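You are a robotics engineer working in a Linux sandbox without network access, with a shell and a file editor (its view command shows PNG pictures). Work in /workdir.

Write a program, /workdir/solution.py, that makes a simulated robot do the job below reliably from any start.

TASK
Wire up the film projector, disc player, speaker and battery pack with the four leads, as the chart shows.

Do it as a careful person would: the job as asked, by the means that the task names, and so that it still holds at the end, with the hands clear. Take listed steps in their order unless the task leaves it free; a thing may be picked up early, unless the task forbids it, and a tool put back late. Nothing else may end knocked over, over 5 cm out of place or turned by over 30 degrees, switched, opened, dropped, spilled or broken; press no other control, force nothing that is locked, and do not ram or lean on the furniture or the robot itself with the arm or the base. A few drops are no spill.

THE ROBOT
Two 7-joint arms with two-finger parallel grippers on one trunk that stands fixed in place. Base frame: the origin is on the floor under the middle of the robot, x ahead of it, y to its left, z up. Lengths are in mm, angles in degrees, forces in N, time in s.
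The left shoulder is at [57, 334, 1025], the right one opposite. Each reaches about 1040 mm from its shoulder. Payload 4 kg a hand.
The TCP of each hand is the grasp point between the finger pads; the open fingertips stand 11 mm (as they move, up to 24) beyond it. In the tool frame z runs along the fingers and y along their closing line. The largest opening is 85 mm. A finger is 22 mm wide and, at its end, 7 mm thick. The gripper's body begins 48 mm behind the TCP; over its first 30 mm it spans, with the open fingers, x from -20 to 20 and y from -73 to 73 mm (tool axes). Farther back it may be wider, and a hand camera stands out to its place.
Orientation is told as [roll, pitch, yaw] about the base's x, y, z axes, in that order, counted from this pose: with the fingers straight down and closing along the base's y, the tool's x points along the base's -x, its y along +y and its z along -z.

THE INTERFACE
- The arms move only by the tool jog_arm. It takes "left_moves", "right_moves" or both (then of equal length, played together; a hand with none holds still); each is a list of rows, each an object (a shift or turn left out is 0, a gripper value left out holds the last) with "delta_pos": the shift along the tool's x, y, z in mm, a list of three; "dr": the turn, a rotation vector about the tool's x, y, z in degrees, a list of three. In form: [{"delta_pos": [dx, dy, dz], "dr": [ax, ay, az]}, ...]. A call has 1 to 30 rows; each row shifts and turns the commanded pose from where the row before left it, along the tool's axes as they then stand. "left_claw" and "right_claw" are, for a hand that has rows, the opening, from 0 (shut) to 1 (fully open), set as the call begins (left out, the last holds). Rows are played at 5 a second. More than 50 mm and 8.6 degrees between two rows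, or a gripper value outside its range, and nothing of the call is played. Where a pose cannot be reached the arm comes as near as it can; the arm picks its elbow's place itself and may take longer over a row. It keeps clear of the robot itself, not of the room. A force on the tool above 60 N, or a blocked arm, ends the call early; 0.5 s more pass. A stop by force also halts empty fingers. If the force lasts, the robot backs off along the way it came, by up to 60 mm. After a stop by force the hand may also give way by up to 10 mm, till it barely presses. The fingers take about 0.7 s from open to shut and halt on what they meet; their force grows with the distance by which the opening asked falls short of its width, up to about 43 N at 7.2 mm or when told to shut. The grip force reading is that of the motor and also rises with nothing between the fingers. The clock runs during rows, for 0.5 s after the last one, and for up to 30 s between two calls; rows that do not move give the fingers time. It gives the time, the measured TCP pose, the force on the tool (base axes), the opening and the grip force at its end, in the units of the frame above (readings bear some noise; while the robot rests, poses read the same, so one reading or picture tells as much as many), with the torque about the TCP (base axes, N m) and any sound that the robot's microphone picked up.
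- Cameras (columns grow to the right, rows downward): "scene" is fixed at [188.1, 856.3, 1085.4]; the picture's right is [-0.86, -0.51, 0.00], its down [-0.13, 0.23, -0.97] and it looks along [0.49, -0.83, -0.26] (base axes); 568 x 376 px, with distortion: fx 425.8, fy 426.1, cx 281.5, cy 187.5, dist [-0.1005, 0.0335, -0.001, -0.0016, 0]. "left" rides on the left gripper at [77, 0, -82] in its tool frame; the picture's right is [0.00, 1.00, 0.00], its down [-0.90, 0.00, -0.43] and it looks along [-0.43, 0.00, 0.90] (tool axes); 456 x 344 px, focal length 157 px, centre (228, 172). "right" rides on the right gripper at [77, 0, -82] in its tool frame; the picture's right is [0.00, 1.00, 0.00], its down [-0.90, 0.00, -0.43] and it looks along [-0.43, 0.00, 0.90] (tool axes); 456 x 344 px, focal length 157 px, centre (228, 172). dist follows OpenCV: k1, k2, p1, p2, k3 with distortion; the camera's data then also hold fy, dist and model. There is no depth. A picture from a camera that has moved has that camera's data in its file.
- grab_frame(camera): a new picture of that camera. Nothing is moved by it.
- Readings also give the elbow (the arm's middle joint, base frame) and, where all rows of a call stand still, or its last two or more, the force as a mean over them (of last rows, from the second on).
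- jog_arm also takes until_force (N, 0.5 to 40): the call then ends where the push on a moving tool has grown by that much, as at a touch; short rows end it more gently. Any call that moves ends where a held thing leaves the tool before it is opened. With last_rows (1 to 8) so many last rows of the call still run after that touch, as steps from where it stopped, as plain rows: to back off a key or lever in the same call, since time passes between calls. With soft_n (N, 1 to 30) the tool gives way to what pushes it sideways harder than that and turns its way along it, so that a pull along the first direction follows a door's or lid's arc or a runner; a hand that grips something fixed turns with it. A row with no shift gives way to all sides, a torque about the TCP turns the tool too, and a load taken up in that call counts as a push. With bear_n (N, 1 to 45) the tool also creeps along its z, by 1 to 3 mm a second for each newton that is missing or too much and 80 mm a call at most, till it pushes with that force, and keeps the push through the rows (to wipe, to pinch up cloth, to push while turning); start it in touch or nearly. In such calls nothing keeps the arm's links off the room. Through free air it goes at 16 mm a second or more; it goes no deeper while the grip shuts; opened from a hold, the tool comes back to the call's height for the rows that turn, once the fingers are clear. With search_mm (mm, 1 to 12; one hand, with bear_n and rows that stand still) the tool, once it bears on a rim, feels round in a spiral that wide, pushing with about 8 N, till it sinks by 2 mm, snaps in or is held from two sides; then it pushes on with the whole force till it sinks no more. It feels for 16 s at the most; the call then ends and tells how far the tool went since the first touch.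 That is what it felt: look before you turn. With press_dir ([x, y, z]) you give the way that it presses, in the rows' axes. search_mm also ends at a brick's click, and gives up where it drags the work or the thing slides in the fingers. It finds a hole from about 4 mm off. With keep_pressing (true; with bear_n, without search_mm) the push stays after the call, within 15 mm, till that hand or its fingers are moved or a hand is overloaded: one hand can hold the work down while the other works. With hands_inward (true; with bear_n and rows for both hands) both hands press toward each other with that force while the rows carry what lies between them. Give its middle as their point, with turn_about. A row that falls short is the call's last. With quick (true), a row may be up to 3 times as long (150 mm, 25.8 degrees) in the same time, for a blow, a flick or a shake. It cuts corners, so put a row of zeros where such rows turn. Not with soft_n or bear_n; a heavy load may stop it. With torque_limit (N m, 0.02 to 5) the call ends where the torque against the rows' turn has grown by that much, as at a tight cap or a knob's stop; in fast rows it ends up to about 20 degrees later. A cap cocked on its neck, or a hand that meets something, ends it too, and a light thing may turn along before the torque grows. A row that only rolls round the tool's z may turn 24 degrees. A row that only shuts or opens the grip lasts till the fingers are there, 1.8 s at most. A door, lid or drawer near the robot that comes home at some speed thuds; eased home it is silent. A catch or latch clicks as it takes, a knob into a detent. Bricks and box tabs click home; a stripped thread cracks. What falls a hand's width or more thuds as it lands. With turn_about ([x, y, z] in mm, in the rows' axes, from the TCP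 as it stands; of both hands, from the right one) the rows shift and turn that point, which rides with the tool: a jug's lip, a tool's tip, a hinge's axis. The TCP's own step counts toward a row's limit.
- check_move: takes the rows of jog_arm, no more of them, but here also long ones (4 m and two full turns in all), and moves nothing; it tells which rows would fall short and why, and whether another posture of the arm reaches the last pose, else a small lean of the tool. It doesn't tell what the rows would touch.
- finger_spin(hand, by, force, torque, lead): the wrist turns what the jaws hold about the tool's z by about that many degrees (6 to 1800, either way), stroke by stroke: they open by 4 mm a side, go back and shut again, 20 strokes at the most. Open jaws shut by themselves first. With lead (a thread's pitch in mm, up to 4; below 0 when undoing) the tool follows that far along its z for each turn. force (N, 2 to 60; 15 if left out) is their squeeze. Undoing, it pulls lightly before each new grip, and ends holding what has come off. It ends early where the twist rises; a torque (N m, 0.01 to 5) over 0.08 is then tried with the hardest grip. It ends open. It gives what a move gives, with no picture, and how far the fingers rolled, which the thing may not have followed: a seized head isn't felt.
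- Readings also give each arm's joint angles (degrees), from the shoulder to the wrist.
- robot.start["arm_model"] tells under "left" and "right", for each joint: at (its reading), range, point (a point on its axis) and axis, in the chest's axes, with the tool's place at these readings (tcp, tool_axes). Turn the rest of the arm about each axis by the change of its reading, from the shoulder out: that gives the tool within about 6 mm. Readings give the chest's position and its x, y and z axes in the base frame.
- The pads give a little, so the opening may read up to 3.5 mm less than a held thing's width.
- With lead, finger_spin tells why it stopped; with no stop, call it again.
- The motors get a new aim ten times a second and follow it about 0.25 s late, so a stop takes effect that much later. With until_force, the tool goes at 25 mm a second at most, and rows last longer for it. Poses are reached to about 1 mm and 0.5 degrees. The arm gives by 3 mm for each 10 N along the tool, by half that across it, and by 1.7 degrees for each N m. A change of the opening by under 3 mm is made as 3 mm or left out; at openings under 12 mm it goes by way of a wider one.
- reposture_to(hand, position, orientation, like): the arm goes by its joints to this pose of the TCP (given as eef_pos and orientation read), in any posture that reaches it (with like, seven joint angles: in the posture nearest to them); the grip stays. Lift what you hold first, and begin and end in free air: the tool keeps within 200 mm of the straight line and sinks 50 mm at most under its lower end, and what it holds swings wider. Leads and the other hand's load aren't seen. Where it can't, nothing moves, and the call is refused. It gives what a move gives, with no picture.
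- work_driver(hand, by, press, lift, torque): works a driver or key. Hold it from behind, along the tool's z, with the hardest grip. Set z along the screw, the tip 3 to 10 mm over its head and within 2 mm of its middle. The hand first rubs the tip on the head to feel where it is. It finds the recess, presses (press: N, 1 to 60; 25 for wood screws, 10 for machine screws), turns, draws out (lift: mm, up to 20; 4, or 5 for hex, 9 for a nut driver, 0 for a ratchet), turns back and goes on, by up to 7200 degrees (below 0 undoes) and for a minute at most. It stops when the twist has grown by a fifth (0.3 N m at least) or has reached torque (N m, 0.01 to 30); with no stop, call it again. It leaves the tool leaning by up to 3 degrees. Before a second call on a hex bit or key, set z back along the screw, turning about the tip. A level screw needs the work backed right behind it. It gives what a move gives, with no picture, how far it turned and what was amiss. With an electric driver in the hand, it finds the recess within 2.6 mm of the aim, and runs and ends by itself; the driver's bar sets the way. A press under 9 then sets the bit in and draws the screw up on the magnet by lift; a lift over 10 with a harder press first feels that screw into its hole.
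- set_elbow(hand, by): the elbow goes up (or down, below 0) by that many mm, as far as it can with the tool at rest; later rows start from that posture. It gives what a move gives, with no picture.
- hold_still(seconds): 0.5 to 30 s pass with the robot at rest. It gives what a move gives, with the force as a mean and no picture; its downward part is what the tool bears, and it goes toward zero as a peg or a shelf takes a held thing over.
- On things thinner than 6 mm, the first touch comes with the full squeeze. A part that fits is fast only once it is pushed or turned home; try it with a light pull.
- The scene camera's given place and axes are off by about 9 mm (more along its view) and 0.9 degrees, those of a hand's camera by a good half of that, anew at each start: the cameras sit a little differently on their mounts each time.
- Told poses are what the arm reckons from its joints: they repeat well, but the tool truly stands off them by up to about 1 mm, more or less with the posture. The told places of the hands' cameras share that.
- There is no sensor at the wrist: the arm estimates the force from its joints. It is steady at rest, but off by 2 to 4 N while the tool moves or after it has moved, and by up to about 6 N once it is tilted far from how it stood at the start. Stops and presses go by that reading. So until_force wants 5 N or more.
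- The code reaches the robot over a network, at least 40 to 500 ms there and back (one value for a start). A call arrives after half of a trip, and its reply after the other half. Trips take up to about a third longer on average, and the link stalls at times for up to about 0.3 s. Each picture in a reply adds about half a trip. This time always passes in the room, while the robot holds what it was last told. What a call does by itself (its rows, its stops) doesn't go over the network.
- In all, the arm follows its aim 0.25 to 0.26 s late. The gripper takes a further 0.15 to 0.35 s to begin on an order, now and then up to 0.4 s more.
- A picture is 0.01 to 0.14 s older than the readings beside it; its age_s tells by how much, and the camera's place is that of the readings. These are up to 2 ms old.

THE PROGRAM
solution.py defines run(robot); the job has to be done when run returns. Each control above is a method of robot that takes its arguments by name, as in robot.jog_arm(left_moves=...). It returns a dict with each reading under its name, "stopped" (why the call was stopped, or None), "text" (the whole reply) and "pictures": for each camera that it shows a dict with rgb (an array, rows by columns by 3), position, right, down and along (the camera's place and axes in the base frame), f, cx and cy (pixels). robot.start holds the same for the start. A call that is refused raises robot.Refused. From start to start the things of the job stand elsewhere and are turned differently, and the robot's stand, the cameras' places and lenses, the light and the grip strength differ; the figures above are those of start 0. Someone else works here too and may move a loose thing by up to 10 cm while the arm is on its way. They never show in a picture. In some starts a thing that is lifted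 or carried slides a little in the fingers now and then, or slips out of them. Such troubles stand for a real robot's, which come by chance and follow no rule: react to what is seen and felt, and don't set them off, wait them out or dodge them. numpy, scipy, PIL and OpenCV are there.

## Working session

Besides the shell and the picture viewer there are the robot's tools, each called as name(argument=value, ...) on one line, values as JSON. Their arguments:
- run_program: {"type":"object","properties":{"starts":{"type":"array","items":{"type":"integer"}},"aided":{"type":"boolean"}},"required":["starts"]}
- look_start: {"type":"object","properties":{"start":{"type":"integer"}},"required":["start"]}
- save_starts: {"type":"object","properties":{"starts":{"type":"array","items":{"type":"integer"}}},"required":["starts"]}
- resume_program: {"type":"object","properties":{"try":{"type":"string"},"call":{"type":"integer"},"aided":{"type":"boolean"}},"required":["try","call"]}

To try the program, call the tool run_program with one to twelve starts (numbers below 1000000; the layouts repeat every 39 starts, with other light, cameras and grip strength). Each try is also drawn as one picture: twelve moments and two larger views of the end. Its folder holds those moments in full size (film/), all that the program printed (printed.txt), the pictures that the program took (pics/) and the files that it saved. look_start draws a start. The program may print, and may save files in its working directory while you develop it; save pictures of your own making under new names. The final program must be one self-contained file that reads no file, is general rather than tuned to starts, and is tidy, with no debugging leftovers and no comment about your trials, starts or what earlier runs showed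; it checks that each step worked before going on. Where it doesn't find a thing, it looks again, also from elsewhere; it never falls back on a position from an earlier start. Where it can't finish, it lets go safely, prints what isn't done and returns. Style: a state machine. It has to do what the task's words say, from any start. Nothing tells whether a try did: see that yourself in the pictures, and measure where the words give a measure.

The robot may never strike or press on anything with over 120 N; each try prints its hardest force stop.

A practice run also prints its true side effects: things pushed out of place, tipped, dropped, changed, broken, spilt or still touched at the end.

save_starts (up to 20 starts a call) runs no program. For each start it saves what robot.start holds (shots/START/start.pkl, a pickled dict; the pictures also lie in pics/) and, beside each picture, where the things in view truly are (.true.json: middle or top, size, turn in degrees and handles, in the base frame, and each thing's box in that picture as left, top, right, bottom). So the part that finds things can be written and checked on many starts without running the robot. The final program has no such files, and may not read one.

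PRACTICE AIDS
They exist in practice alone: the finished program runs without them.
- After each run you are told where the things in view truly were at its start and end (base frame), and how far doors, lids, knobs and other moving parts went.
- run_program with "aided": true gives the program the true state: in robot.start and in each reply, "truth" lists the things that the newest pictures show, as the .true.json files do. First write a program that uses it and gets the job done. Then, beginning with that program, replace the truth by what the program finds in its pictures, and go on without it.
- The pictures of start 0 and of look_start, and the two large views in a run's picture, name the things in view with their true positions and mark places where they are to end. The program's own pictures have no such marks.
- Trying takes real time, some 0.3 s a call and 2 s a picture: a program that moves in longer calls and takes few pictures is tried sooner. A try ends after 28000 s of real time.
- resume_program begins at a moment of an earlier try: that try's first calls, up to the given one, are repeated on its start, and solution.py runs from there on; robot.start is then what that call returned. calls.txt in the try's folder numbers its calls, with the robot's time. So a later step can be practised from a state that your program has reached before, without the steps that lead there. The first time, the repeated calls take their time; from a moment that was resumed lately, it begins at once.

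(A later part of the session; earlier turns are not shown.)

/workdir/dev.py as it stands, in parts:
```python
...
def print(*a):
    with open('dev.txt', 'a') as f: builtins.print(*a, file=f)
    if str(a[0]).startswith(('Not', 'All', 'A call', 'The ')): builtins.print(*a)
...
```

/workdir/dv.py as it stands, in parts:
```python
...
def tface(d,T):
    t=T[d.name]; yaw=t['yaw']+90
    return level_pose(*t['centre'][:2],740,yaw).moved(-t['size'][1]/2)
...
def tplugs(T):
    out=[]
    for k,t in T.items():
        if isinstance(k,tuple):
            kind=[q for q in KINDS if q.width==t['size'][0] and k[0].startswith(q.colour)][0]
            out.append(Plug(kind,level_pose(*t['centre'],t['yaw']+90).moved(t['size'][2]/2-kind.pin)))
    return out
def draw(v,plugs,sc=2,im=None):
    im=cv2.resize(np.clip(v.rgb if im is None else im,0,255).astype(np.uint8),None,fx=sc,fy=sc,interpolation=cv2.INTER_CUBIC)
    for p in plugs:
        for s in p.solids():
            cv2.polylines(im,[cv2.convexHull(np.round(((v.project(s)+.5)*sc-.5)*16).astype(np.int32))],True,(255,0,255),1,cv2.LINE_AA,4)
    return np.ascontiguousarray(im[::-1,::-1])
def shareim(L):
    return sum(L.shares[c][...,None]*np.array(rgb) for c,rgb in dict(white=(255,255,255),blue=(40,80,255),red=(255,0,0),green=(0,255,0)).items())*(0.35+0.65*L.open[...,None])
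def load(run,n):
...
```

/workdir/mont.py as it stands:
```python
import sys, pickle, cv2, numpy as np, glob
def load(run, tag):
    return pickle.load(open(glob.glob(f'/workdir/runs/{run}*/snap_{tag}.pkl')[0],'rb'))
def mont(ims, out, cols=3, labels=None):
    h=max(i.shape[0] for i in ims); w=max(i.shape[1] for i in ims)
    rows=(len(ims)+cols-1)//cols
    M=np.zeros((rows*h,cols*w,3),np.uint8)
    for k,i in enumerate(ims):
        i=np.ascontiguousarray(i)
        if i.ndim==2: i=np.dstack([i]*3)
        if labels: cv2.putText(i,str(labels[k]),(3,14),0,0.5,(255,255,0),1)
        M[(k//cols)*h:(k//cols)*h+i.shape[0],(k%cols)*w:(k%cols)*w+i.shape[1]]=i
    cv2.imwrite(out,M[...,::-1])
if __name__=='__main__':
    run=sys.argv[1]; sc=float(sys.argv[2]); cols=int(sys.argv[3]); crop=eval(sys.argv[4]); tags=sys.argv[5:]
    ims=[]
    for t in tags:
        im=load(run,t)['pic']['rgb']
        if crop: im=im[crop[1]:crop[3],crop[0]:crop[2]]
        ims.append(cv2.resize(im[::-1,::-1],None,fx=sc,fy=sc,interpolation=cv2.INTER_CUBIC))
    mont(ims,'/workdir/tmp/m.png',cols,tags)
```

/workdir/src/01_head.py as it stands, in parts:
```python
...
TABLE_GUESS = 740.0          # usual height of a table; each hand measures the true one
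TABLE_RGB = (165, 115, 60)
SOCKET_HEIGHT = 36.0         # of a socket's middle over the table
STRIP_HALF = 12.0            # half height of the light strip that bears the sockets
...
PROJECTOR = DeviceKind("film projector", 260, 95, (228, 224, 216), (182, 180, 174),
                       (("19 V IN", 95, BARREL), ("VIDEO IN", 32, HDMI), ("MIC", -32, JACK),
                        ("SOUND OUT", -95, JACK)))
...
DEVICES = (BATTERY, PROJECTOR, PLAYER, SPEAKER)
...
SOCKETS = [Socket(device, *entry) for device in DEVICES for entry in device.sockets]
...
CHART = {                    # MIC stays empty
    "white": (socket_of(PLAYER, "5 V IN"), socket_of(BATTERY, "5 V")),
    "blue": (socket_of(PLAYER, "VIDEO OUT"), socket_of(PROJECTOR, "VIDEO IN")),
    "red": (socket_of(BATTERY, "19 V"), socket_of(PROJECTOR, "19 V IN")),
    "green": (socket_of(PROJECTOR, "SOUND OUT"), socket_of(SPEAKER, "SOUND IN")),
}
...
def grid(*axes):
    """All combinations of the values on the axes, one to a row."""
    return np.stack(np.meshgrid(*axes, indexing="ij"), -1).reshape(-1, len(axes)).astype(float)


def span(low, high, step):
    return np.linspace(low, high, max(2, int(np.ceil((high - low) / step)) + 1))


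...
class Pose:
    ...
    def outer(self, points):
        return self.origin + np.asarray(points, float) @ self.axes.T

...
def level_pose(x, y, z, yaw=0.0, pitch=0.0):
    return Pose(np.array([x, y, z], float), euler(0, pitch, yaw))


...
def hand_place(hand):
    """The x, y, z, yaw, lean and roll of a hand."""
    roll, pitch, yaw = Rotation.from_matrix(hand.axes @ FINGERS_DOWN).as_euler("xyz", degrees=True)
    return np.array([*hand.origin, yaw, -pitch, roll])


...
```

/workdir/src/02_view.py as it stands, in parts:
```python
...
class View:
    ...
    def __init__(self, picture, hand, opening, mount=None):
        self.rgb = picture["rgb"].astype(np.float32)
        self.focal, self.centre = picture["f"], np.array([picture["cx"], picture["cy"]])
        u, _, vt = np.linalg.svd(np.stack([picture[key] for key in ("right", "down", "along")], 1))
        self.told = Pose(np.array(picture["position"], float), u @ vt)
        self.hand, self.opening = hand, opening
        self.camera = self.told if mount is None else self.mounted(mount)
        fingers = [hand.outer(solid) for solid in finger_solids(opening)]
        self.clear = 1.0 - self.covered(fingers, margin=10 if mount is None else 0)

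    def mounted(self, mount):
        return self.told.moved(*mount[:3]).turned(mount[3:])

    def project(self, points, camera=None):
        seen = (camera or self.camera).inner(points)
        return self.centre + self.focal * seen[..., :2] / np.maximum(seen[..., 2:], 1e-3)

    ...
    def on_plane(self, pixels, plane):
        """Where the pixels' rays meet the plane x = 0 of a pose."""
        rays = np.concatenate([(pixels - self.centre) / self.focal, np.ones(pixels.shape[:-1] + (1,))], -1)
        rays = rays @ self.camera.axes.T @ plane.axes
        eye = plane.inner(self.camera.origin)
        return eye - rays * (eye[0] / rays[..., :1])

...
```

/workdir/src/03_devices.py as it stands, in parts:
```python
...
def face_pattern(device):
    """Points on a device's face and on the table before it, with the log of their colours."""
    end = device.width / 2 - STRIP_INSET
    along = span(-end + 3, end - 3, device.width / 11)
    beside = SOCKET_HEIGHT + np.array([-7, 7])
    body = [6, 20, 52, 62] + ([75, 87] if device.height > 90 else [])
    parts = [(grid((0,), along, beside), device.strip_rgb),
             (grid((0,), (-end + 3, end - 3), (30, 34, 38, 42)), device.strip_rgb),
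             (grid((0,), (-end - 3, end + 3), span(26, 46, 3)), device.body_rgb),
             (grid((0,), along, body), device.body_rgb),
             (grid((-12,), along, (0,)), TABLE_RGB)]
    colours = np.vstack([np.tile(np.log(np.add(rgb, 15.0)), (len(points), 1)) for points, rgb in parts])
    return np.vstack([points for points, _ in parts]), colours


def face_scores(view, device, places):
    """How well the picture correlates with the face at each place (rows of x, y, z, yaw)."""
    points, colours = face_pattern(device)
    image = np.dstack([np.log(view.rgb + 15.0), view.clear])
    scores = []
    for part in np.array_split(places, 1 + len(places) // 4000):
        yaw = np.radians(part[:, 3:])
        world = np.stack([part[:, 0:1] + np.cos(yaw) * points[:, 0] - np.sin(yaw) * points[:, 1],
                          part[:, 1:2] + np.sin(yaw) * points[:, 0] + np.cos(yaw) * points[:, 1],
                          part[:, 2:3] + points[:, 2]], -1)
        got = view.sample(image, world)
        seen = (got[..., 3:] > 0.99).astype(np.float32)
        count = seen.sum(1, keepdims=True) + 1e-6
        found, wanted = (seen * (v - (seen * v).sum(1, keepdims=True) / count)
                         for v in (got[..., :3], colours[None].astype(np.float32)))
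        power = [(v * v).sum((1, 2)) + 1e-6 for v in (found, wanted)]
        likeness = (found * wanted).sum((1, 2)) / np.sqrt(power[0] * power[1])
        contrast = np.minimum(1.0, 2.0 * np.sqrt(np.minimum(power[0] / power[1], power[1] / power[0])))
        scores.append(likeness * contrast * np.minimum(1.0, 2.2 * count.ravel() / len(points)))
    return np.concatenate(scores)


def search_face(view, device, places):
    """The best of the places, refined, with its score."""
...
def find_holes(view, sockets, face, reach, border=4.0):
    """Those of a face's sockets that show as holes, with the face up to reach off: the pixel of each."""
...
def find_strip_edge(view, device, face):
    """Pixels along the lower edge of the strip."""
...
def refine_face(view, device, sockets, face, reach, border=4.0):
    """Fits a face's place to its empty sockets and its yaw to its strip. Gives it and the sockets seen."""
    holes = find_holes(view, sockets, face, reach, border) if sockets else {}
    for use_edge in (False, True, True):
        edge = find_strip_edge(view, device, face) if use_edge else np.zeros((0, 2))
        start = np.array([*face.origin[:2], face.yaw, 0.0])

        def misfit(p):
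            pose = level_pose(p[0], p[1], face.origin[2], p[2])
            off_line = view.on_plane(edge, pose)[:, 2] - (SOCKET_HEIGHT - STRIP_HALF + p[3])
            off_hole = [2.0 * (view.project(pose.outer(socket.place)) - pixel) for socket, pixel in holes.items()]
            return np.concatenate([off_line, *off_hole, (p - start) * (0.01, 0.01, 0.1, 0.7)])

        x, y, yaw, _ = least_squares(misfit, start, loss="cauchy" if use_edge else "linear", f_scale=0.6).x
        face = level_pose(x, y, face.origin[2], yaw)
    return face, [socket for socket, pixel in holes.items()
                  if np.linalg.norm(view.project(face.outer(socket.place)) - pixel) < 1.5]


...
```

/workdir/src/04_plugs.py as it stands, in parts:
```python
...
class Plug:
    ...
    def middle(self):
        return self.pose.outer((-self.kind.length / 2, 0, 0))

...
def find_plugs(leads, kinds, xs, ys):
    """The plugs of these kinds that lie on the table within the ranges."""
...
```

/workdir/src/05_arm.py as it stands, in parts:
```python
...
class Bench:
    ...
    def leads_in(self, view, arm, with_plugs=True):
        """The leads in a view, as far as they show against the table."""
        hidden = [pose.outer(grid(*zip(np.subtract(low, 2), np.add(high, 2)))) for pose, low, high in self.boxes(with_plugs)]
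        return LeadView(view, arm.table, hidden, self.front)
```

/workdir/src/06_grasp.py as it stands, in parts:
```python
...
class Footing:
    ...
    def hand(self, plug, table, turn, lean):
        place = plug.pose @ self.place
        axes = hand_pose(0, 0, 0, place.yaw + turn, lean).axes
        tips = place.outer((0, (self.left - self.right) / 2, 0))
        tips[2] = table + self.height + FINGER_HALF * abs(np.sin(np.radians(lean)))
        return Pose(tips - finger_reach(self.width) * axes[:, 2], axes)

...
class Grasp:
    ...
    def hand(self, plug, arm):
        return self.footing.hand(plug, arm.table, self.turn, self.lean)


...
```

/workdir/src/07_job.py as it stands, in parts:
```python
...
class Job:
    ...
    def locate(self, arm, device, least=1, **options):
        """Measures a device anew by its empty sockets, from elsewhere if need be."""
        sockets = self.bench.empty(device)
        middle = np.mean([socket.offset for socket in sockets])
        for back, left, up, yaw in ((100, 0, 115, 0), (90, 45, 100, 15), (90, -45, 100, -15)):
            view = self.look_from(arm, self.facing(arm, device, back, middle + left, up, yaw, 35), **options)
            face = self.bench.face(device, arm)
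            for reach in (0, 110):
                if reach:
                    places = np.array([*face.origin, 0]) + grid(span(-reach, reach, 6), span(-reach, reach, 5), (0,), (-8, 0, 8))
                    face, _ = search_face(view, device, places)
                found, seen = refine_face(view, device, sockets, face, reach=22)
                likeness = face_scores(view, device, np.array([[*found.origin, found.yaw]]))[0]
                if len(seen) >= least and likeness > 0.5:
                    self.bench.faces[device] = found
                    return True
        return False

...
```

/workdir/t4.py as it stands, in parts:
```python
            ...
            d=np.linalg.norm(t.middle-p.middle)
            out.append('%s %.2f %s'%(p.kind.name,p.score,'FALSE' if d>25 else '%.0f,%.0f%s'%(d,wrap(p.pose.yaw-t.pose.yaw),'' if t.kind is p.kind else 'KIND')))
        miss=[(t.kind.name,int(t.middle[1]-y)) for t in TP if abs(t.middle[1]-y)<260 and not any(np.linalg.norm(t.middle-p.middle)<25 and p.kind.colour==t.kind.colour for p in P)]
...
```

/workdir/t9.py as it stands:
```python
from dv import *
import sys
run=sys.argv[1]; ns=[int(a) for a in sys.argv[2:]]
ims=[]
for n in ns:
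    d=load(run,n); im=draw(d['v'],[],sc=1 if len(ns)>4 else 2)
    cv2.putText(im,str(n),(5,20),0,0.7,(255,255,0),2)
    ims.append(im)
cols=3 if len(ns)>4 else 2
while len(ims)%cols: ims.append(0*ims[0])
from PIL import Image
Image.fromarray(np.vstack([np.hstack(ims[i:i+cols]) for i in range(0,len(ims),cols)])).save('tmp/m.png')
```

View /workdir/tmp/m.png

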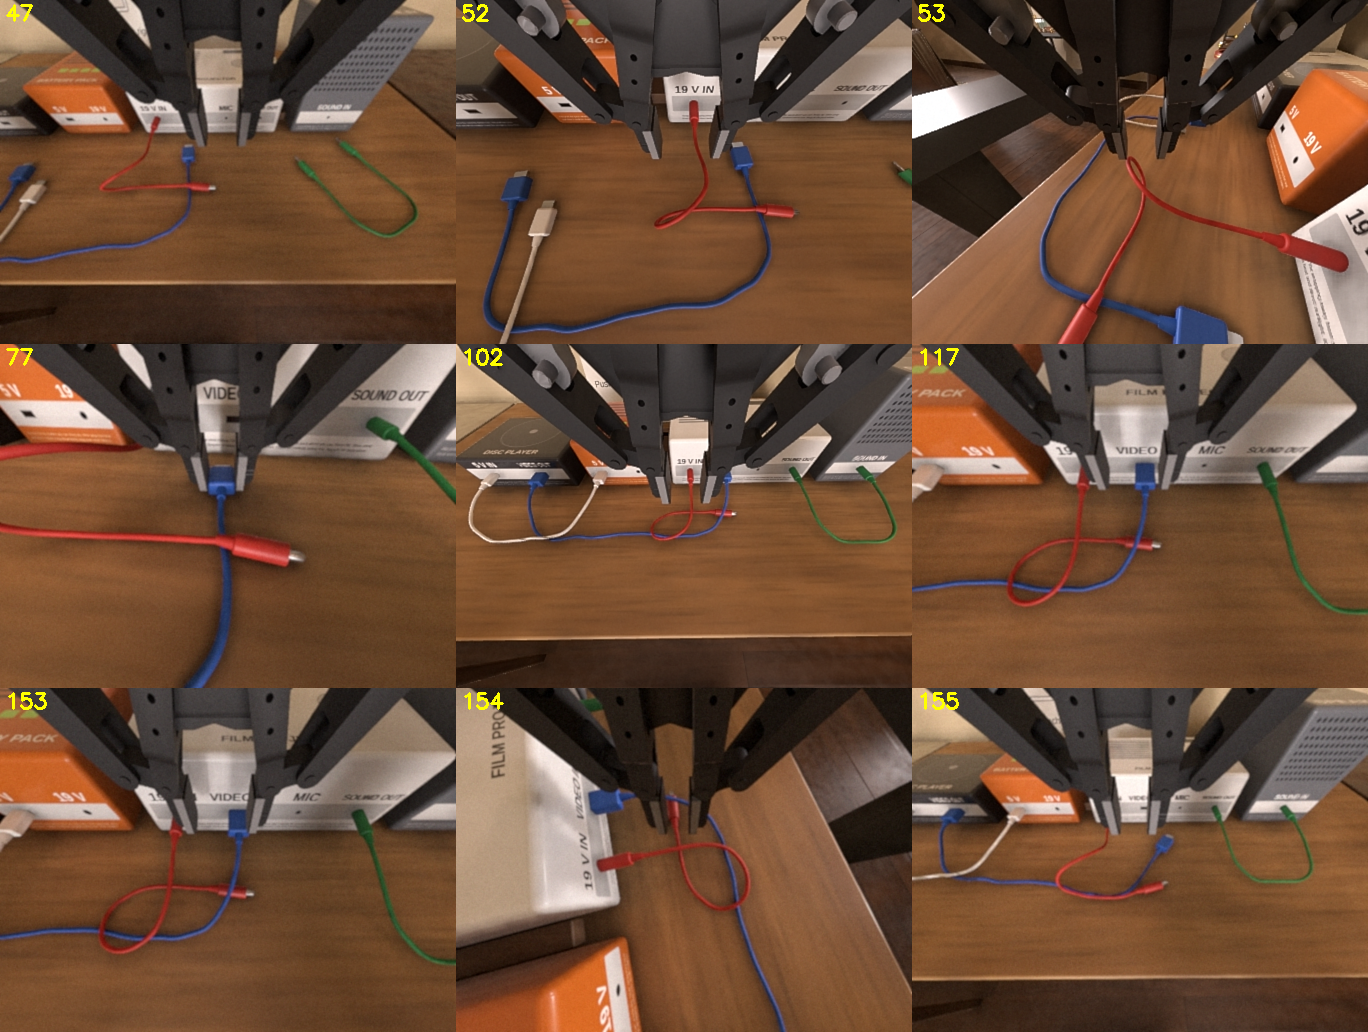

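```bash
cd /workdir && cat > t10.py <<'E'
from dv import *
import sys
run=sys.argv[1]
for n in range(int(sys.argv[2]),int(sys.argv[3])+1):
    d=load(run,n)
    print(n,d['arm'],np.round(hand_place(d['v'].hand)),{k[0]:np.round(v).tolist() for k,v in d['faces'].items()}, 'true', {k[0]:np.round(tface(q,d['T']).origin[:2]).tolist() for q in DEVICES for k in [q.name] if k in d['T'] and q is PROJECTOR})
E
python3 t10.py 012_start4 1 16; python3 t10.py 012_start19 1 16; python3 t9.py 012_start19 4 5 6 7 8 9 10 11 12; cp tmp/m.png tmp/m2.png;  python3 t9.py 012_start4 4 5 6 7 8 9 10 11 12
```

```text
1 left [500. 270. 930.   0.  28.  -0.] {} true {}
2 left [618. 122. 855.  -0.  35.   0.] {'b': [718.0, 123.0, 740.0, 1.0], 'd': [722.0, 314.0, 740.0, 1.0]} true {'f': [730.0, -95.0]}
3 left [622. 314. 855.   0.  35.   0.] {'b': [720.0, 121.0, 740.0, 2.0], 'd': [722.0, 314.0, 740.0, 1.0]} true {}
4 right [ 500. -271.  930.   -0.   28.    0.] {'b': [720.0, 121.0, 740.0, 2.0], 'd': [724.0, 313.0, 740.0, 0.0]} true {'f': [730.0, -95.0]}
5 right [ 612. -319.  856.    0.   35.    0.] {'b': [720.0, 121.0, 740.0, 2.0], 'd': [724.0, 313.0, 740.0, 0.0], 's': [712.0, -318.0, 740.0, 3.0], 'f': [712.0, -99.0, 740.0, -2.0]} true {'f': [730.0, -95.0]}
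6 right [611. -99. 855.   0.  35.  -0.] {'b': [720.0, 121.0, 740.0, 2.0], 'd': [724.0, 313.0, 740.0, 0.0], 's': [710.0, -317.0, 740.0, 1.0], 'f': [712.0, -99.0, 740.0, -2.0]} true {'f': [730.0, -95.0]}
7 right [627. -78. 840.  15.  35.  -0.] {'b': [720.0, 121.0, 740.0, 2.0], 'd': [724.0, 313.0, 740.0, 0.0], 's': [710.0, -317.0, 740.0, 1.0], 'f': [712.0, -99.0, 740.0, -2.0]} true {'f': [730.0, -95.0]}
8 right [ 623. -122.  840.  -15.   35.    0.] {'b': [720.0, 121.0, 740.0, 2.0], 'd': [724.0, 313.0, 740.0, 0.0], 's': [710.0, -317.0, 740.0, 1.0], 'f': [712.0, -99.0, 740.0, -2.0]} true {'f': [730.0, -95.0]}
9 left [491. 150. 920.   0.  32.   0.] {'b': [720.0, 121.0, 740.0, 2.0], 'd': [724.0, 313.0, 740.0, 0.0], 's': [710.0, -317.0, 740.0, 1.0]} true {'f': [730.0, -95.0]}
10 left [ 626. -101.  856.   -0.   35.   -0.] {'b': [720.0, 121.0, 740.0, 2.0], 'd': [724.0, 313.0, 740.0, 0.0], 's': [710.0, -317.0, 740.0, 1.0], 'f': [726.0, -100.0, 740.0, 2.0]} true {'f': [730.0, -95.0]}
11 left [638. -78. 840.  15.  35.  -0.] {'b': [720.0, 121.0, 740.0, 2.0], 'd': [724.0, 313.0, 740.0, 0.0], 's': [710.0, -317.0, 740.0, 1.0], 'f': [726.0, -100.0, 740.0, 2.0]} true {'f': [730.0, -95.0]}
12 left [ 641. -122.  841.  -15.   35.   -0.] {'b': [720.0, 121.0, 740.0, 2.0], 'd': [724.0, 313.0, 740.0, 0.0], 's': [710.0, -317.0, 740.0, 1.0], 'f': [726.0, -100.0, 740.0, 2.0]} true {'f': [730.0, -95.0]}
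13 right [ 490. -152.  920.    0.   32.   -0.] {'b': [720.0, 121.0, 740.0, 2.0], 'd': [724.0, 313.0, 740.0, 0.0], 's': [710.0, -317.0, 740.0, 1.0]} true {'f': [730.0, -95.0]}
14 right [615. -96. 855.  -0.  35.   0.] {'b': [720.0, 121.0, 740.0, 2.0], 'd': [724.0, 313.0, 740.0, 0.0], 's': [710.0, -317.0, 740.0, 1.0], 'f': [715.0, -96.0, 740.0, -2.0]} true {'f': [730.0, -95.0]}
15 right [629. -75. 840.  15.  35.  -0.] {'b': [720.0, 121.0, 740.0, 2.0], 'd': [724.0, 313.0, 740.0, 0.0], 's': [710.0, -317.0, 740.0, 1.0], 'f': [715.0, -96.0, 740.0, -2.0]} true {'f': [730.0, -95.0]}
16 right [ 626. -119.  840.  -15.   35.    0.] {'b': [720.0, 121.0, 740.0, 2.0], 'd': [724.0, 313.0, 740.0, 0.0], 's': [710.0, -317.0, 740.0, 1.0], 'f': [715.0, -96.0, 740.0, -2.0]} true {'f': [730.0, -95.0]}
1 left [500. 269. 930.  -0.  28.   0.] {} true {}
2 left [582. 127. 855.  -0.  35.   0.] {'b': [682.0, 127.0, 740.0, -3.0], 'd': [680.0, 320.0, 740.0, 2.0]} true {'f': [680.0, -95.0]}
3 left [580. 320. 855.  -0.  35.  -0.] {'b': [680.0, 129.0, 740.0, 1.0], 'd': [680.0, 320.0, 740.0, 2.0]} true {}
4 right [ 500. -272.  930.   -0.   28.    0.] {'b': [680.0, 129.0, 740.0, 1.0], 'd': [680.0, 321.0, 740.0, 1.0]} true {'f': [680.0, -95.0]}
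5 right [ 565. -310.  855.   -0.   35.    0.] {'b': [680.0, 129.0, 740.0, 1.0], 'd': [680.0, 321.0, 740.0, 1.0], 's': [664.0, -309.0, 740.0, 1.0], 'f': [787.0, -73.0, 740.0, -2.0]} true {'f': [680.0, -95.0]}
6 right [687. -74. 855.  -0.  35.  -0.] {'b': [680.0, 129.0, 740.0, 1.0], 'd': [680.0, 321.0, 740.0, 1.0], 's': [661.0, -310.0, 740.0, 1.0], 'f': [787.0, -73.0, 740.0, -2.0]} true {'f': [680.0, -95.0]}
7 right [700. -54. 850.  15.  35.  -1.] {'b': [680.0, 129.0, 740.0, 1.0], 'd': [680.0, 321.0, 740.0, 1.0], 's': [661.0, -310.0, 740.0, 1.0], 'f': [787.0, -73.0, 740.0, -2.0]} true {'f': [680.0, -95.0]}
8 right [703. -67. 850.   2.  36.   1.] {'b': [680.0, 129.0, 740.0, 1.0], 'd': [680.0, 321.0, 740.0, 1.0], 's': [661.0, -310.0, 740.0, 1.0], 'f': [787.0, -73.0, 740.0, -2.0]} true {'f': [680.0, -95.0]}
9 left [492. 150. 921.  -0.  32.   0.] {'b': [680.0, 129.0, 740.0, 1.0], 'd': [680.0, 321.0, 740.0, 1.0], 's': [661.0, -310.0, 740.0, 1.0]} true {'f': [680.0, -95.0]}
10 left [ 586. -108.  857.    0.   35.    0.] {'b': [680.0, 129.0, 740.0, 1.0], 'd': [680.0, 321.0, 740.0, 1.0], 's': [661.0, -310.0, 740.0, 1.0], 'f': [684.0, -108.0, 740.0, 2.0]} true {'f': [680.0, -95.0]}
11 left [597. -86. 842.  15.  35.  -0.] {'b': [680.0, 129.0, 740.0, 1.0], 'd': [680.0, 321.0, 740.0, 1.0], 's': [661.0, -310.0, 740.0, 1.0], 'f': [684.0, -108.0, 740.0, 2.0]} true {'f': [680.0, -95.0]}
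12 left [ 601. -130.  841.  -15.   35.   -0.] {'b': [680.0, 129.0, 740.0, 1.0], 'd': [680.0, 321.0, 740.0, 1.0], 's': [661.0, -310.0, 740.0, 1.0], 'f': [684.0, -108.0, 740.0, 2.0]} true {'f': [680.0, -95.0]}
13 right [ 491. -147.  919.    0.   32.    0.] {'b': [680.0, 129.0, 740.0, 1.0], 'd': [680.0, 321.0, 740.0, 1.0], 's': [661.0, -310.0, 740.0, 1.0]} true {'f': [680.0, -95.0]}
14 right [664. -86. 854.  -0.  35.   0.] {'b': [680.0, 129.0, 740.0, 1.0], 'd': [680.0, 321.0, 740.0, 1.0], 's': [661.0, -310.0, 740.0, 1.0], 'f': [764.0, -86.0, 740.0, 1.0]} true {'f': [680.0, -95.0]}
15 right [670. -72. 846.  14.  35.  -2.] {'b': [680.0, 129.0, 740.0, 1.0], 'd': [680.0, 321.0, 740.0, 1.0], 's': [661.0, -310.0, 740.0, 1.0], 'f': [764.0, -86.0, 740.0, 1.0]} true {'f': [681.0, -94.0]}
16 right [672. -77. 842. -11.  34.   4.] {'b': [680.0, 129.0, 740.0, 1.0], 'd': [680.0, 321.0, 740.0, 1.0], 's': [661.0, -310.0, 740.0, 1.0], 'f': [764.0, -86.0, 740.0, 1.0]} true {'f': [681.0, -94.0]}
```

View /workdir/tmp/m.png

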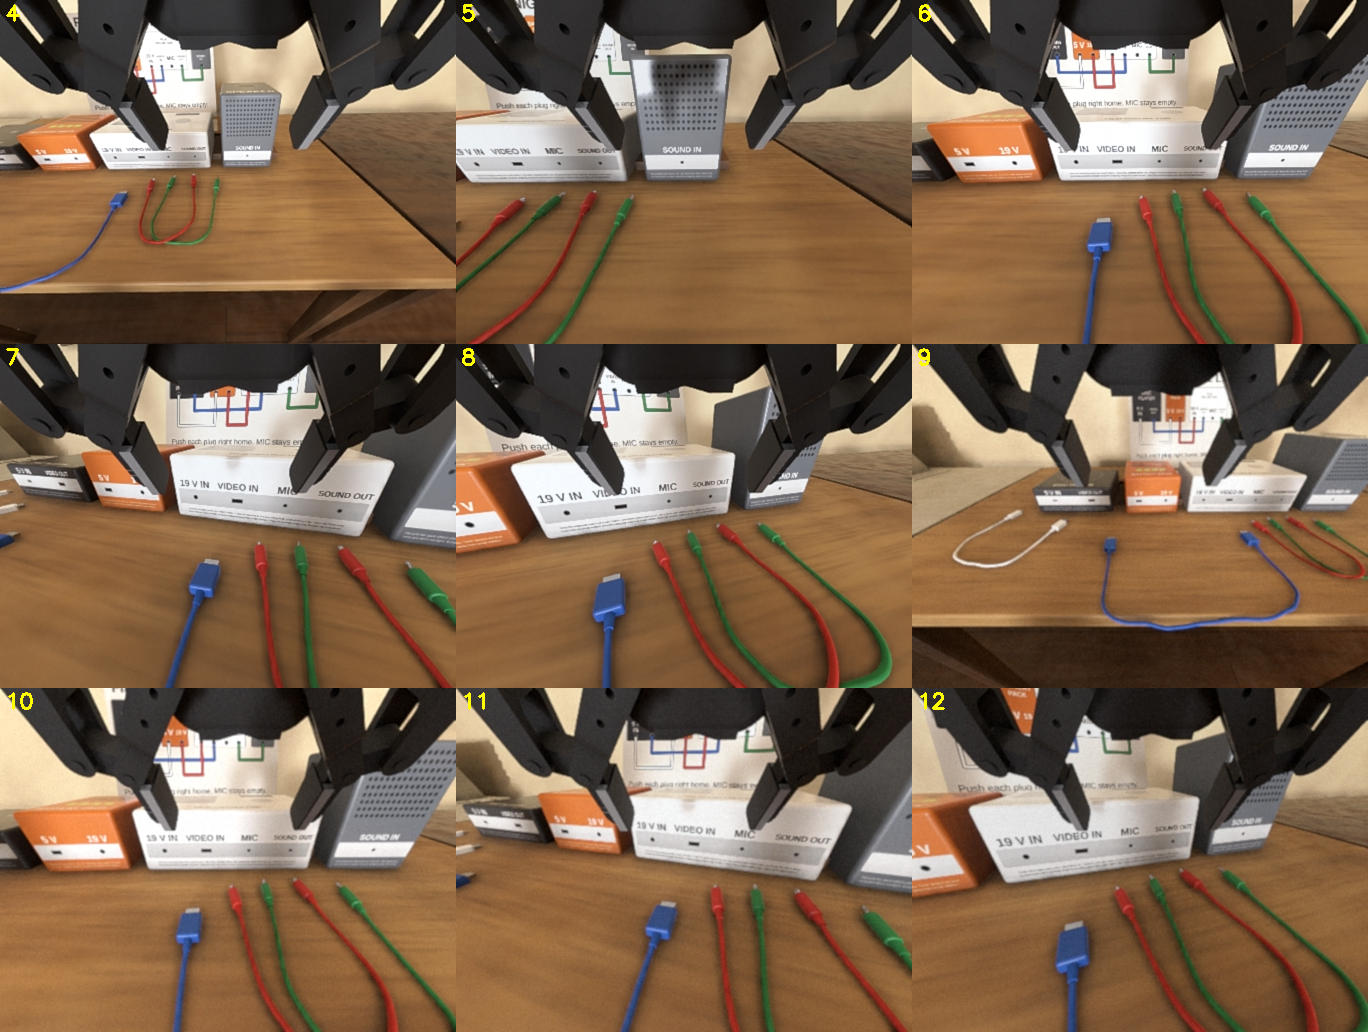

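```bash
cd /workdir && cat > t11.py <<'E'
from dv import *
for run,ns in (('012_start4',(6,7,8,10,11,14)),('012_start19',(10,11,12)),('012_start23',range(5,17))):
  for n in ns:
    d=load(run,n); v=d['v']; 
    if PROJECTOR not in d['bench'].faces: continue
    face=d['bench'].faces[PROJECTOR]; S=[s for s in SOCKETS if s.device is PROJECTOR]
    holes=find_holes(v,S,face,22)
    found,seen=refine_face(v,PROJECTOR,S,face,22)
    print(run,n,len(holes),len(seen),found.origin,round(found.yaw,1),face_scores(v,PROJECTOR,np.array([[*found.origin,found.yaw],[*face.origin,face.yaw]])),[np.round(v.project(found.outer(s.place))-p,1).tolist() for s,p in holes.items()])
E
python3 t11.py; python3 t9.py 012_start19 4 13 9 10
```

```text
012_start4 6 4 2 [710.15 -98.22 740.  ] 1.1 [0.17 0.31] [[1.9, 0.0], [0.1, 0.1], [-1.2, 0.0], [-2.3, 0.0]]
012_start4 7 4 2 [711.91 -99.19 740.  ] 1.4 [0.34 0.3 ] [[3.2, 0.5], [1.5, 0.3], [-0.0, 0.0], [-1.2, -0.1]]
012_start4 8 4 1 [708.59 -95.25 740.  ] 0.6 [0.31 0.52] [[3.0, -0.2], [0.0, 0.1], [-1.9, 0.3], [-3.2, 0.4]]
012_start4 10 4 3 [723.79 -99.9  740.  ] 0.7 [0.24 0.35] [[2.3, -0.2], [1.0, 0.0], [-0.0, 0.2], [-1.0, 0.3]]
012_start4 11 4 3 [725.85 -99.56 740.  ] 0.6 [0.42 0.52] [[2.2, 0.3], [1.0, 0.1], [-0.0, 0.1], [-1.3, -0.1]]
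012_start4 14 4 2 [710.13 -98.16 740.  ] 1.0 [0.15 0.4 ] [[2.0, 0.1], [0.1, 0.1], [-1.3, 0.0], [-2.4, -0.0]]
012_start19 10 4 2 [678.94 -96.7  740.  ] 1.2 [0.8 0.2] [[-1.9, -0.1], [-1.2, -0.0], [0.1, -0.0], [1.7, -0.0]]
012_start19 11 4 1 [680.99 -97.94 740.  ] 0.8 [0.85 0.23] [[-2.6, -0.2], [-1.7, -0.2], [0.1, -0.1], [2.7, 0.2]]
012_start19 12 4 1 [678.32 -94.43 740.  ] 1.0 [0.76 0.45] [[-2.9, 0.1], [-1.5, -0.0], [0.1, -0.3], [1.7, -0.5]]
012_start23 7 4 4 [687.75 -85.24 740.  ] 1.0 [0.76 0.78] [[-0.2, -0.3], [-0.3, -0.2], [0.2, -0.1], [0.4, 0.1]]
012_start23 8 4 2 [690.19 -91.17 740.  ] 0.2 [0.8  0.79] [[-2.8, 0.1], [-1.6, 0.1], [0.0, -0.2], [1.1, -0.2]]
012_start23 9 4 1 [690.4 -90.1 740. ] 0.4 [0.82 0.81] [[-3.3, -0.3], [-2.0, -0.2], [0.0, -0.1], [2.6, 0.2]]
012_start23 10 4 1 [691.43 -90.33 740.  ] 0.8 [0.78 0.72] [[-1.8, 0.1], [-0.0, -0.0], [1.8, -0.2], [3.1, -0.4]]
012_start23 12 4 1 [ 667.75 -100.93  740.  ] 1.0 [0.09 0.3 ] [[4.2, 0.1], [0.0, 0.1], [-3.8, -0.0], [-7.1, -0.1]]
012_start23 13 4 1 [668.12 -94.6  740.  ] 1.1 [0.12 0.32] [[7.8, 1.0], [4.1, 0.6], [-0.0, 0.1], [-4.9, -0.6]]
012_start23 14 4 1 [667.09 -95.29 740.  ] 1.3 [0.14 0.28] [[13.2, -1.0], [5.3, -0.0], [0.0, 0.5], [-3.4, 0.9]]
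012_start23 16 4 3 [689.8  -91.12 740.  ] 0.4 [0.82 0.82] [[-2.6, 0.1], [-1.5, 0.1], [0.0, -0.1], [1.3, -0.2]]
```

View /workdir/tmp/m.png

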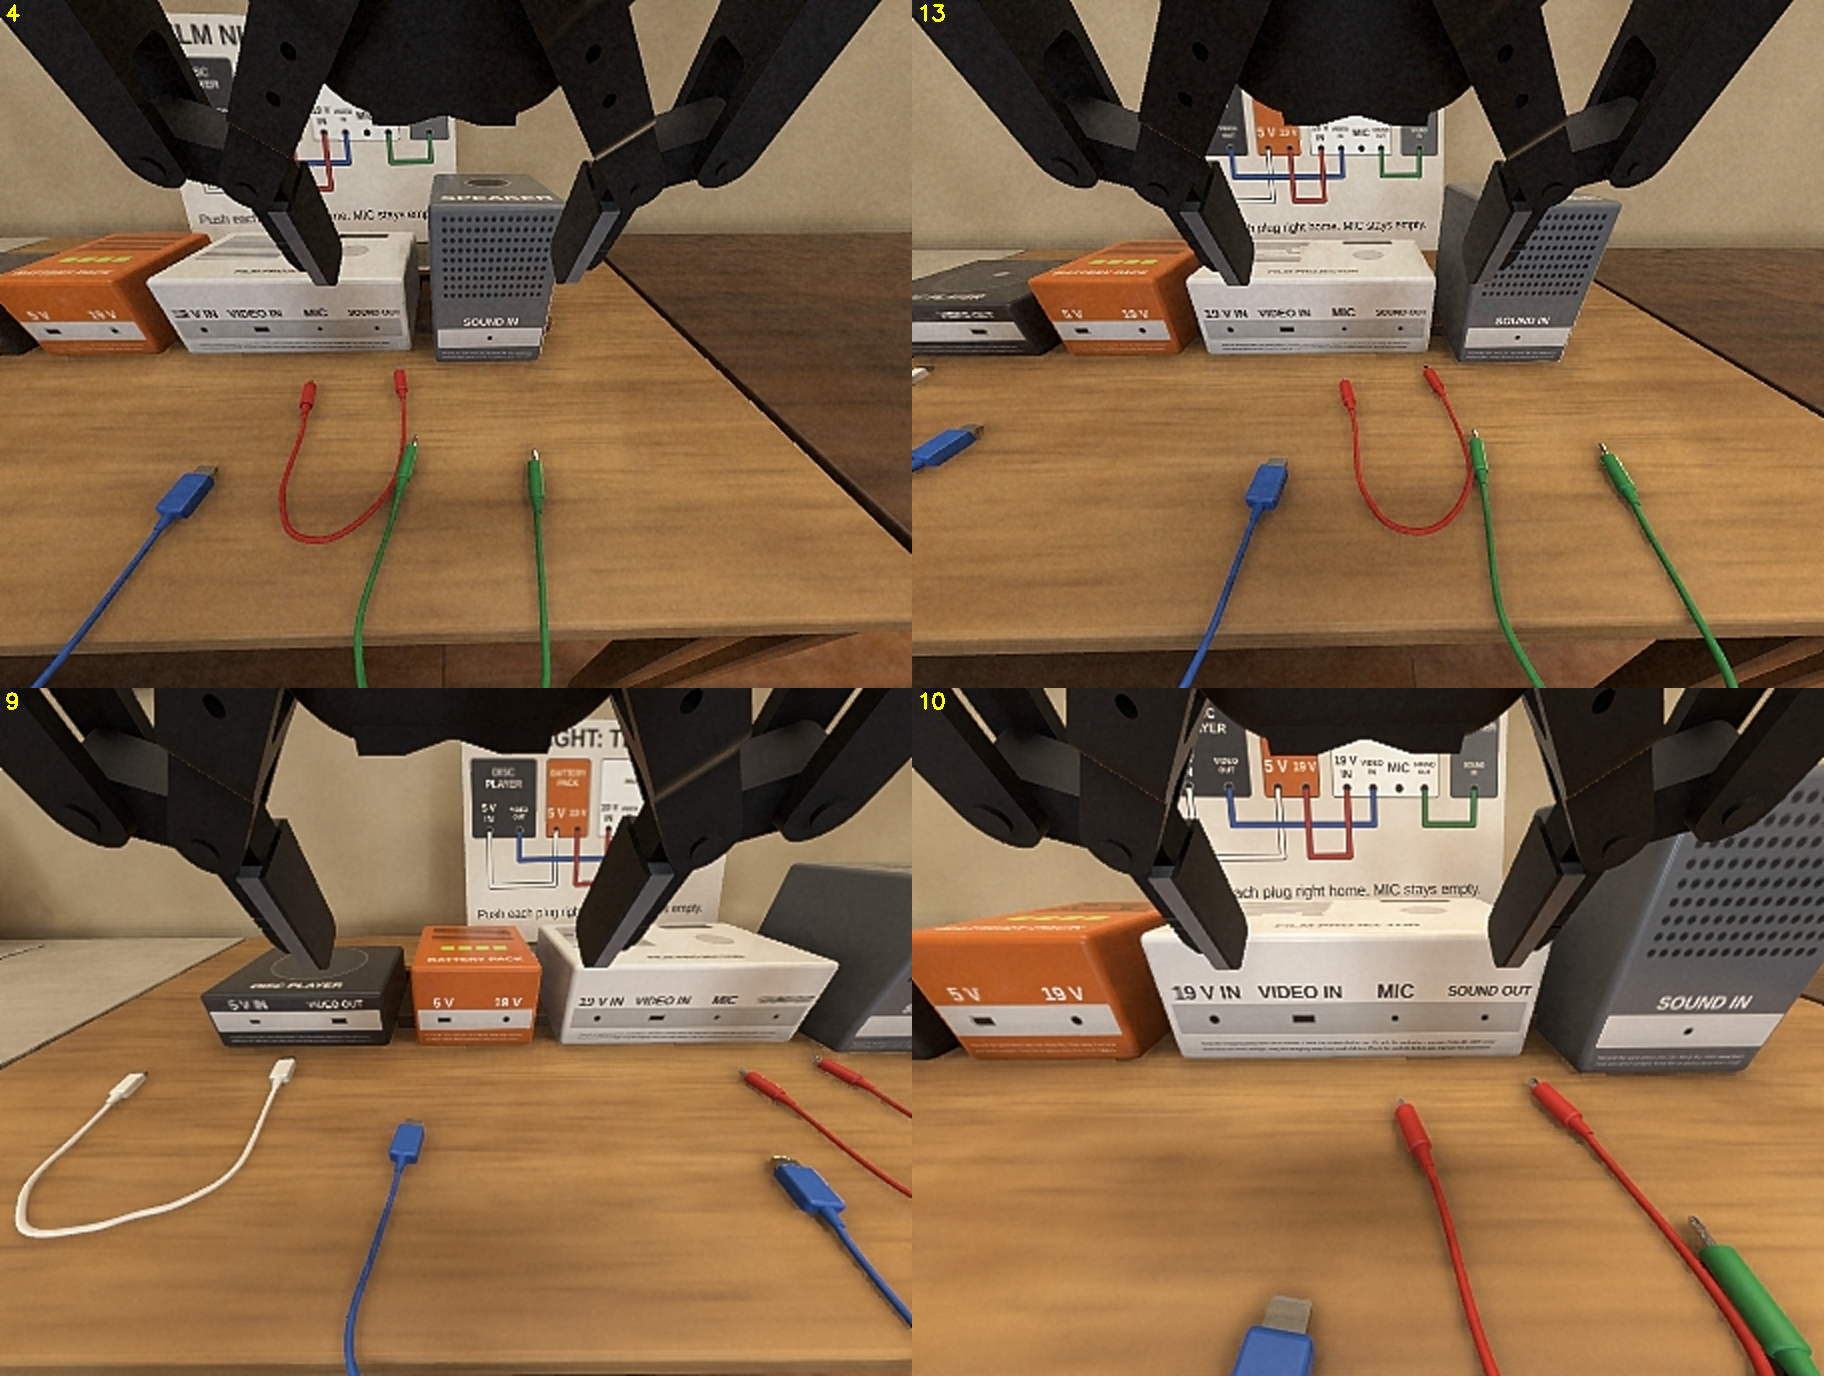

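```bash
cd /workdir && python3 - <<'E'
import re
p='src/03_devices.py'; s=open(p).read()
s=s.replace('''             (grid((0,), along, body), device.body_rgb),
             (grid((-12,), along, (0,)), TABLE_RGB)]''','''             (grid((0,), along, body), device.body_rgb),
             (grid((-12,), along, (0,)), TABLE_RGB),
             (grid((0,), (-end - 12, end + 12), (2, 5)), TABLE_RGB)]''')
s=s.replace('''        scores.append(likeness * contrast * np.minimum(1.0, 2.2 * count.ravel() / len(points)))''','''        before = got[:, points[:, 0] < 0]
        bare_wood = np.minimum(1.0, 1.5 * (before[..., 0] - before[..., 2] > 0.45).mean(1))
        scores.append(likeness * contrast * bare_wood * np.minimum(1.0, 2.2 * count.ravel() / len(points)))''')
old=s[s.index('    for use_edge in (False, True, True):'):s.index('    return face, [socket for socket, pixel in holes.items()')]
new='''    firmness = (0.01, 0.01, 10.0 if view.calibrated else 0.1, 0.1, 0.7)
    for use_edge in (False, True, True):
        edge = find_strip_edge(view, device, face) if use_edge else np.zeros((0, 2))
        start = np.array([*face.origin, face.yaw, 0.0])

        def misfit(p):
            pose = level_pose(*p[:4])
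            off_line = view.on_plane(edge, pose)[:, 2] - (SOCKET_HEIGHT - STRIP_HALF + p[4])
            off_hole = [2.0 * (view.project(pose.outer(socket.place)) - pixel) for socket, pixel in holes.items()]
            return np.concatenate([off_line, *off_hole, (p - start) * firmness])

        face = level_pose(*least_squares(misfit, start, loss="cauchy" if use_edge else "linear", f_scale=0.6).x[:4])
'''
s=s.replace(old,new)
open(p,'w').write(s)
p='src/02_view.py'; s=open(p).read()
s=s.replace('''        self.hand, self.opening = hand, opening
        self.camera = self.told if mount is None else self.mounted(mount)''','''        self.hand, self.calibrated = hand, mount is not None
        self.camera = self.mounted(mount) if self.calibrated else self.told''')
s=s.replace("margin=10 if mount is None else 0","margin=0 if self.calibrated else 10")
open(p,'w').write(s)
E
grep -n "\.opening" src/0[2-4]*.py; python3 t11.py; cat > t12.py <<'E'
from dv import *
import sys
for run in sys.argv[1:]:
  for n in range(1,20):
    try: d=load(run,n)
    except Exception: continue
    v=d['v']
    if d['state']!='survey' or v.hand.origin[0]>505: continue
    out=[]
    for dev in DEVICES:
        y=v.camera.origin[1]
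        places = grid(span(590, 850, 7), span(y - 420, y + 420, 5), (TABLE_GUESS,), (-4, 4))
        f,sc=search_face(v,dev,places)
        e=np.round(f.origin[:2]-tface(dev,d['T']).origin[:2]).tolist() if dev.name in d['T'] else None
        out.append('%s %.2f %s'%(dev.name[0],sc,e))
    print(run,n,round(v.hand.origin[1]),' | '.join(out))
E
python3 t12.py 012_start0 012_start4 012_start19 012_start23
```

```text
012_start4 6 4 4 [717.16 -97.58 736.51] 1.1 [0.66 0.4 ] [[0.2, -0.0], [-0.2, 0.0], [-0.1, -0.0], [0.1, -0.0]]
012_start4 7 4 4 [ 717.38 -100.28  737.42] 1.3 [0.71 0.37] [[0.7, 0.2], [-0.1, 0.0], [-0.3, -0.1], [0.1, -0.1]]
012_start4 8 4 4 [717.2  -94.18 735.98] 0.7 [0.62 0.58] [[0.1, 0.0], [-0.2, 0.0], [-0.1, 0.0], [0.1, -0.0]]
012_start4 10 4 4 [ 729.21 -100.72  737.18] 0.7 [0.74 0.43] [[0.1, -0.2], [-0.1, -0.1], [-0.0, 0.1], [0.1, 0.2]]
012_start4 11 4 4 [ 730.75 -100.29  737.73] 0.6 [0.83 0.59] [[0.2, 0.1], [-0.1, -0.0], [-0.1, -0.0], [0.1, -0.0]]
012_start4 14 4 4 [717.09 -97.51 736.46] 0.9 [0.68 0.47] [[0.2, 0.1], [-0.2, 0.0], [-0.2, -0.0], [0.1, -0.1]]
012_start19 10 4 4 [673.28 -96.51 742.99] 1.1 [0.2  0.25] [[0.4, -0.0], [-0.2, 0.0], [-0.2, -0.0], [0.2, 0.0]]
012_start19 11 4 4 [673.92 -97.72 743.37] 0.8 [0.46 0.29] [[0.3, 0.1], [-0.1, 0.0], [-0.2, -0.1], [0.1, -0.0]]
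012_start19 12 4 4 [674.07 -94.1  742.33] 1.0 [0.19 0.5 ] [[0.2, 0.0], [-0.3, 0.1], [-0.1, -0.0], [0.6, -0.1]]
012_start23 7 4 4 [686.5  -86.72 740.81] 0.8 [0.78 0.77] [[0.1, -0.1], [-0.2, -0.1], [0.0, 0.0], [0.0, 0.2]]
012_start23 8 4 4 [683.99 -89.86 743.14] 0.2 [0.74 0.82] [[0.0, 0.2], [-0.1, 0.2], [0.2, -0.1], [-0.1, -0.1]]
012_start23 9 4 4 [682.74 -88.91 743.46] 0.4 [0.78 0.84] [[0.1, 0.1], [-0.1, 0.0], [-0.0, -0.0], [0.0, -0.0]]
012_start23 10 4 4 [684.65 -91.36 743.12] 0.8 [0.68 0.76] [[0.1, -0.0], [-0.3, 0.1], [-0.0, 0.0], [0.1, -0.1]]
012_start23 12 4 4 [685.03 -98.1  730.93] 1.0 [0.62 0.4 ] [[0.2, 0.2], [-0.2, 0.1], [-0.2, -0.0], [0.2, -0.2]]
012_start23 13 4 4 [685.12 -96.37 731.69] 1.1 [0.67 0.42] [[0.4, 0.1], [-0.1, 0.1], [-0.2, -0.0], [0.1, -0.1]]
012_start23 14 4 4 [684.3  -98.62 730.45] 1.3 [0.47 0.38] [[0.2, 0.0], [-0.4, 0.1], [-0.2, -0.0], [0.4, -0.1]]
012_start23 16 4 4 [683.76 -90.07 743.01] 0.4 [0.75 0.85] [[0.1, 0.2], [-0.2, 0.1], [0.0, -0.1], [0.0, -0.1]]
012_start0 1 270 b 0.87 [-6.0, -3.0] | f 0.84 None | d 0.92 [-3.0, -3.0] | s 0.84 None
012_start0 4 -270 b 0.84 [-15.0, -19.0] | f 0.85 [-4.0, 1.0] | d 0.56 [-1.0, -667.0] | s 0.81 [-12.0, 3.0]
012_start0 9 150 b 0.82 [-5.0, -4.0] | f 0.85 [-3.0, -3.0] | d 0.94 [0.0, -2.0] | s 0.92 None
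012_start4 1 270 b 0.80 [-9.0, -3.0] | f 0.84 None | d 0.75 [-8.0, -6.0] | s 0.78 None
012_start4 4 -271 b 0.79 [-27.0, -19.0] | f 0.86 [-18.0, -4.0] | d 0.56 [-18.0, -671.0] | s 0.89 [-19.0, -3.0]
012_start4 9 150 b 0.74 [-9.0, -6.0] | f 0.85 [-4.0, -5.0] | d 0.78 [-12.0, -9.0] | s 0.80 None
012_start4 13 -152 b 0.76 [-27.0, -15.0] | f 0.84 [-15.0, -1.0] | d 0.60 None | s 0.95 [-20.0, 1.0]
012_start4 17 390 b 0.75 [-8.0, -2.0] | f 0.61 [-5.0, 54.0] | d 0.77 [-8.0, -4.0] | s 0.79 [-8.0, 663.0]
012_start4 18 -390 b 0.42 [-21.0, -445.0] | f 0.85 None | d 0.46 [-31.0, -606.0] | s 0.84 [-25.0, -5.0]
012_start19 1 269 b 0.91 [1.0, -3.0] | f 0.82 None | d 0.95 [-0.0, -0.0] | s 0.79 [19.0, 670.0]
012_start19 4 -272 b 0.92 [-5.0, -5.0] | f 0.73 [13.0, 11.0] | d 0.65 [-22.0, -663.0] | s 0.87 [5.0, 4.0]
012_start19 9 150 b 0.88 [-0.0, -2.0] | f 0.85 [5.0, -9.0] | d 0.91 [-2.0, 2.0] | s 0.77 [13.0, 664.0]
012_start19 13 -147 b 0.92 [-1.0, -1.0] | f 0.66 [10.0, 7.0] | d 0.67 None | s 0.88 [4.0, 8.0]
012_start19 17 388 b 0.89 [6.0, -11.0] | f 0.58 [184.0, 167.0] | d 0.93 None | s 0.79 [21.0, 666.0]
012_start19 18 -397 b 0.60 [-24.0, -444.0] | f 0.73 [11.0, 11.0] | d 0.62 [-28.0, -667.0] | s 0.88 [0.0, 2.0]
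012_start23 1 271 b 0.80 [-7.0, 2.0] | f 0.82 [-2.0, 5.0] | d 0.70 [-12.0, 0.0] | s 0.81 [-21.0, 661.0]
012_start23 6 -270 b 0.75 [5.0, 4.0] | f 0.85 [11.0, 9.0] | d 0.45 [15.0, -600.0] | s 0.85 [9.0, 4.0]
012_start23 11 148 b 0.70 [-9.0, -4.0] | f 0.82 [-3.0, 2.0] | d 0.72 [-15.0, -6.0] | s 0.81 [-28.0, 648.0]
012_start23 15 -149 b 0.73 [7.0, 5.0] | f 0.84 [12.0, 5.0] | d 0.50 None | s 0.85 [11.0, 2.0]
```

```bash
cd /workdir && python3 - <<'E'
p='src/07_job.py'; s=open(p).read()
s=s.replace('''                likeness = face_scores(view, device, np.array([[*found.origin, found.yaw]]))[0]
''','''                _, likeness = search_face(view, device, np.array([[*found.origin, found.yaw]]))
''')
open(p,'w').write(s)
E
cat > t13.py <<'E'
from dv import *
import sys
run=sys.argv[1]; col=sys.argv[2]
ims=[]
for n in map(int,sys.argv[3:]):
    d=load(run,n); v=d['v']; L=d['bench'].leads_in(v,d['A']); front=d['bench'].front; y=v.hand.origin[1]
    kinds={s.kind for s in CHART[col]}
    ps=find_plugs(L,kinds,front + np.arange(-340, 70, 2.0), y + np.arange(-270, 271, 2.0))
    print(n,[(p.kind.name,np.round(p.middle[:2]).tolist(),round(p.pose.yaw),round(float(p.score),2)) for p in ps], 'true',[(np.round(p.middle).tolist(),round(p.pose.yaw)) for p in tplugs(d['T']) if p.kind.colour==col])
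    ims+= [draw(v,ps,1),draw(v,[],1,shareim(L))]
mont(ims,'tmp/m.png',4 if len(ims)>4 else 2)
E
python3 t13.py 012_start23 red 47 48 49 50 51 52
```

```text
47 [('barrel', [553.0, -83.0], -94, 0.65)] true [([552.0, -88.0, 747.0], -92), ([666.0, 0.0, 776.0], 0)]
48 [('barrel', [552.0, -83.0], -95, 0.67)] true [([552.0, -88.0, 747.0], -92), ([666.0, 0.0, 776.0], 0)]
49 [('barrel', [554.0, -87.0], -98, 0.68)] true [([552.0, -88.0, 747.0], -92), ([666.0, 0.0, 776.0], 0)]
50 [] true [([552.0, -88.0, 747.0], -92), ([666.0, 0.0, 776.0], 0)]
51 [('barrel', [551.0, 10.0], 97, 0.78)] true [([552.0, -88.0, 747.0], -92), ([666.0, 0.0, 776.0], 0)]
52 [('barrel', [544.0, 30.0], 114, 0.78), ('barrel', [554.0, -88.0], -97, 0.75)] true [([552.0, -88.0, 747.0], -92), ([666.0, 0.0, 776.0], 0)]
```

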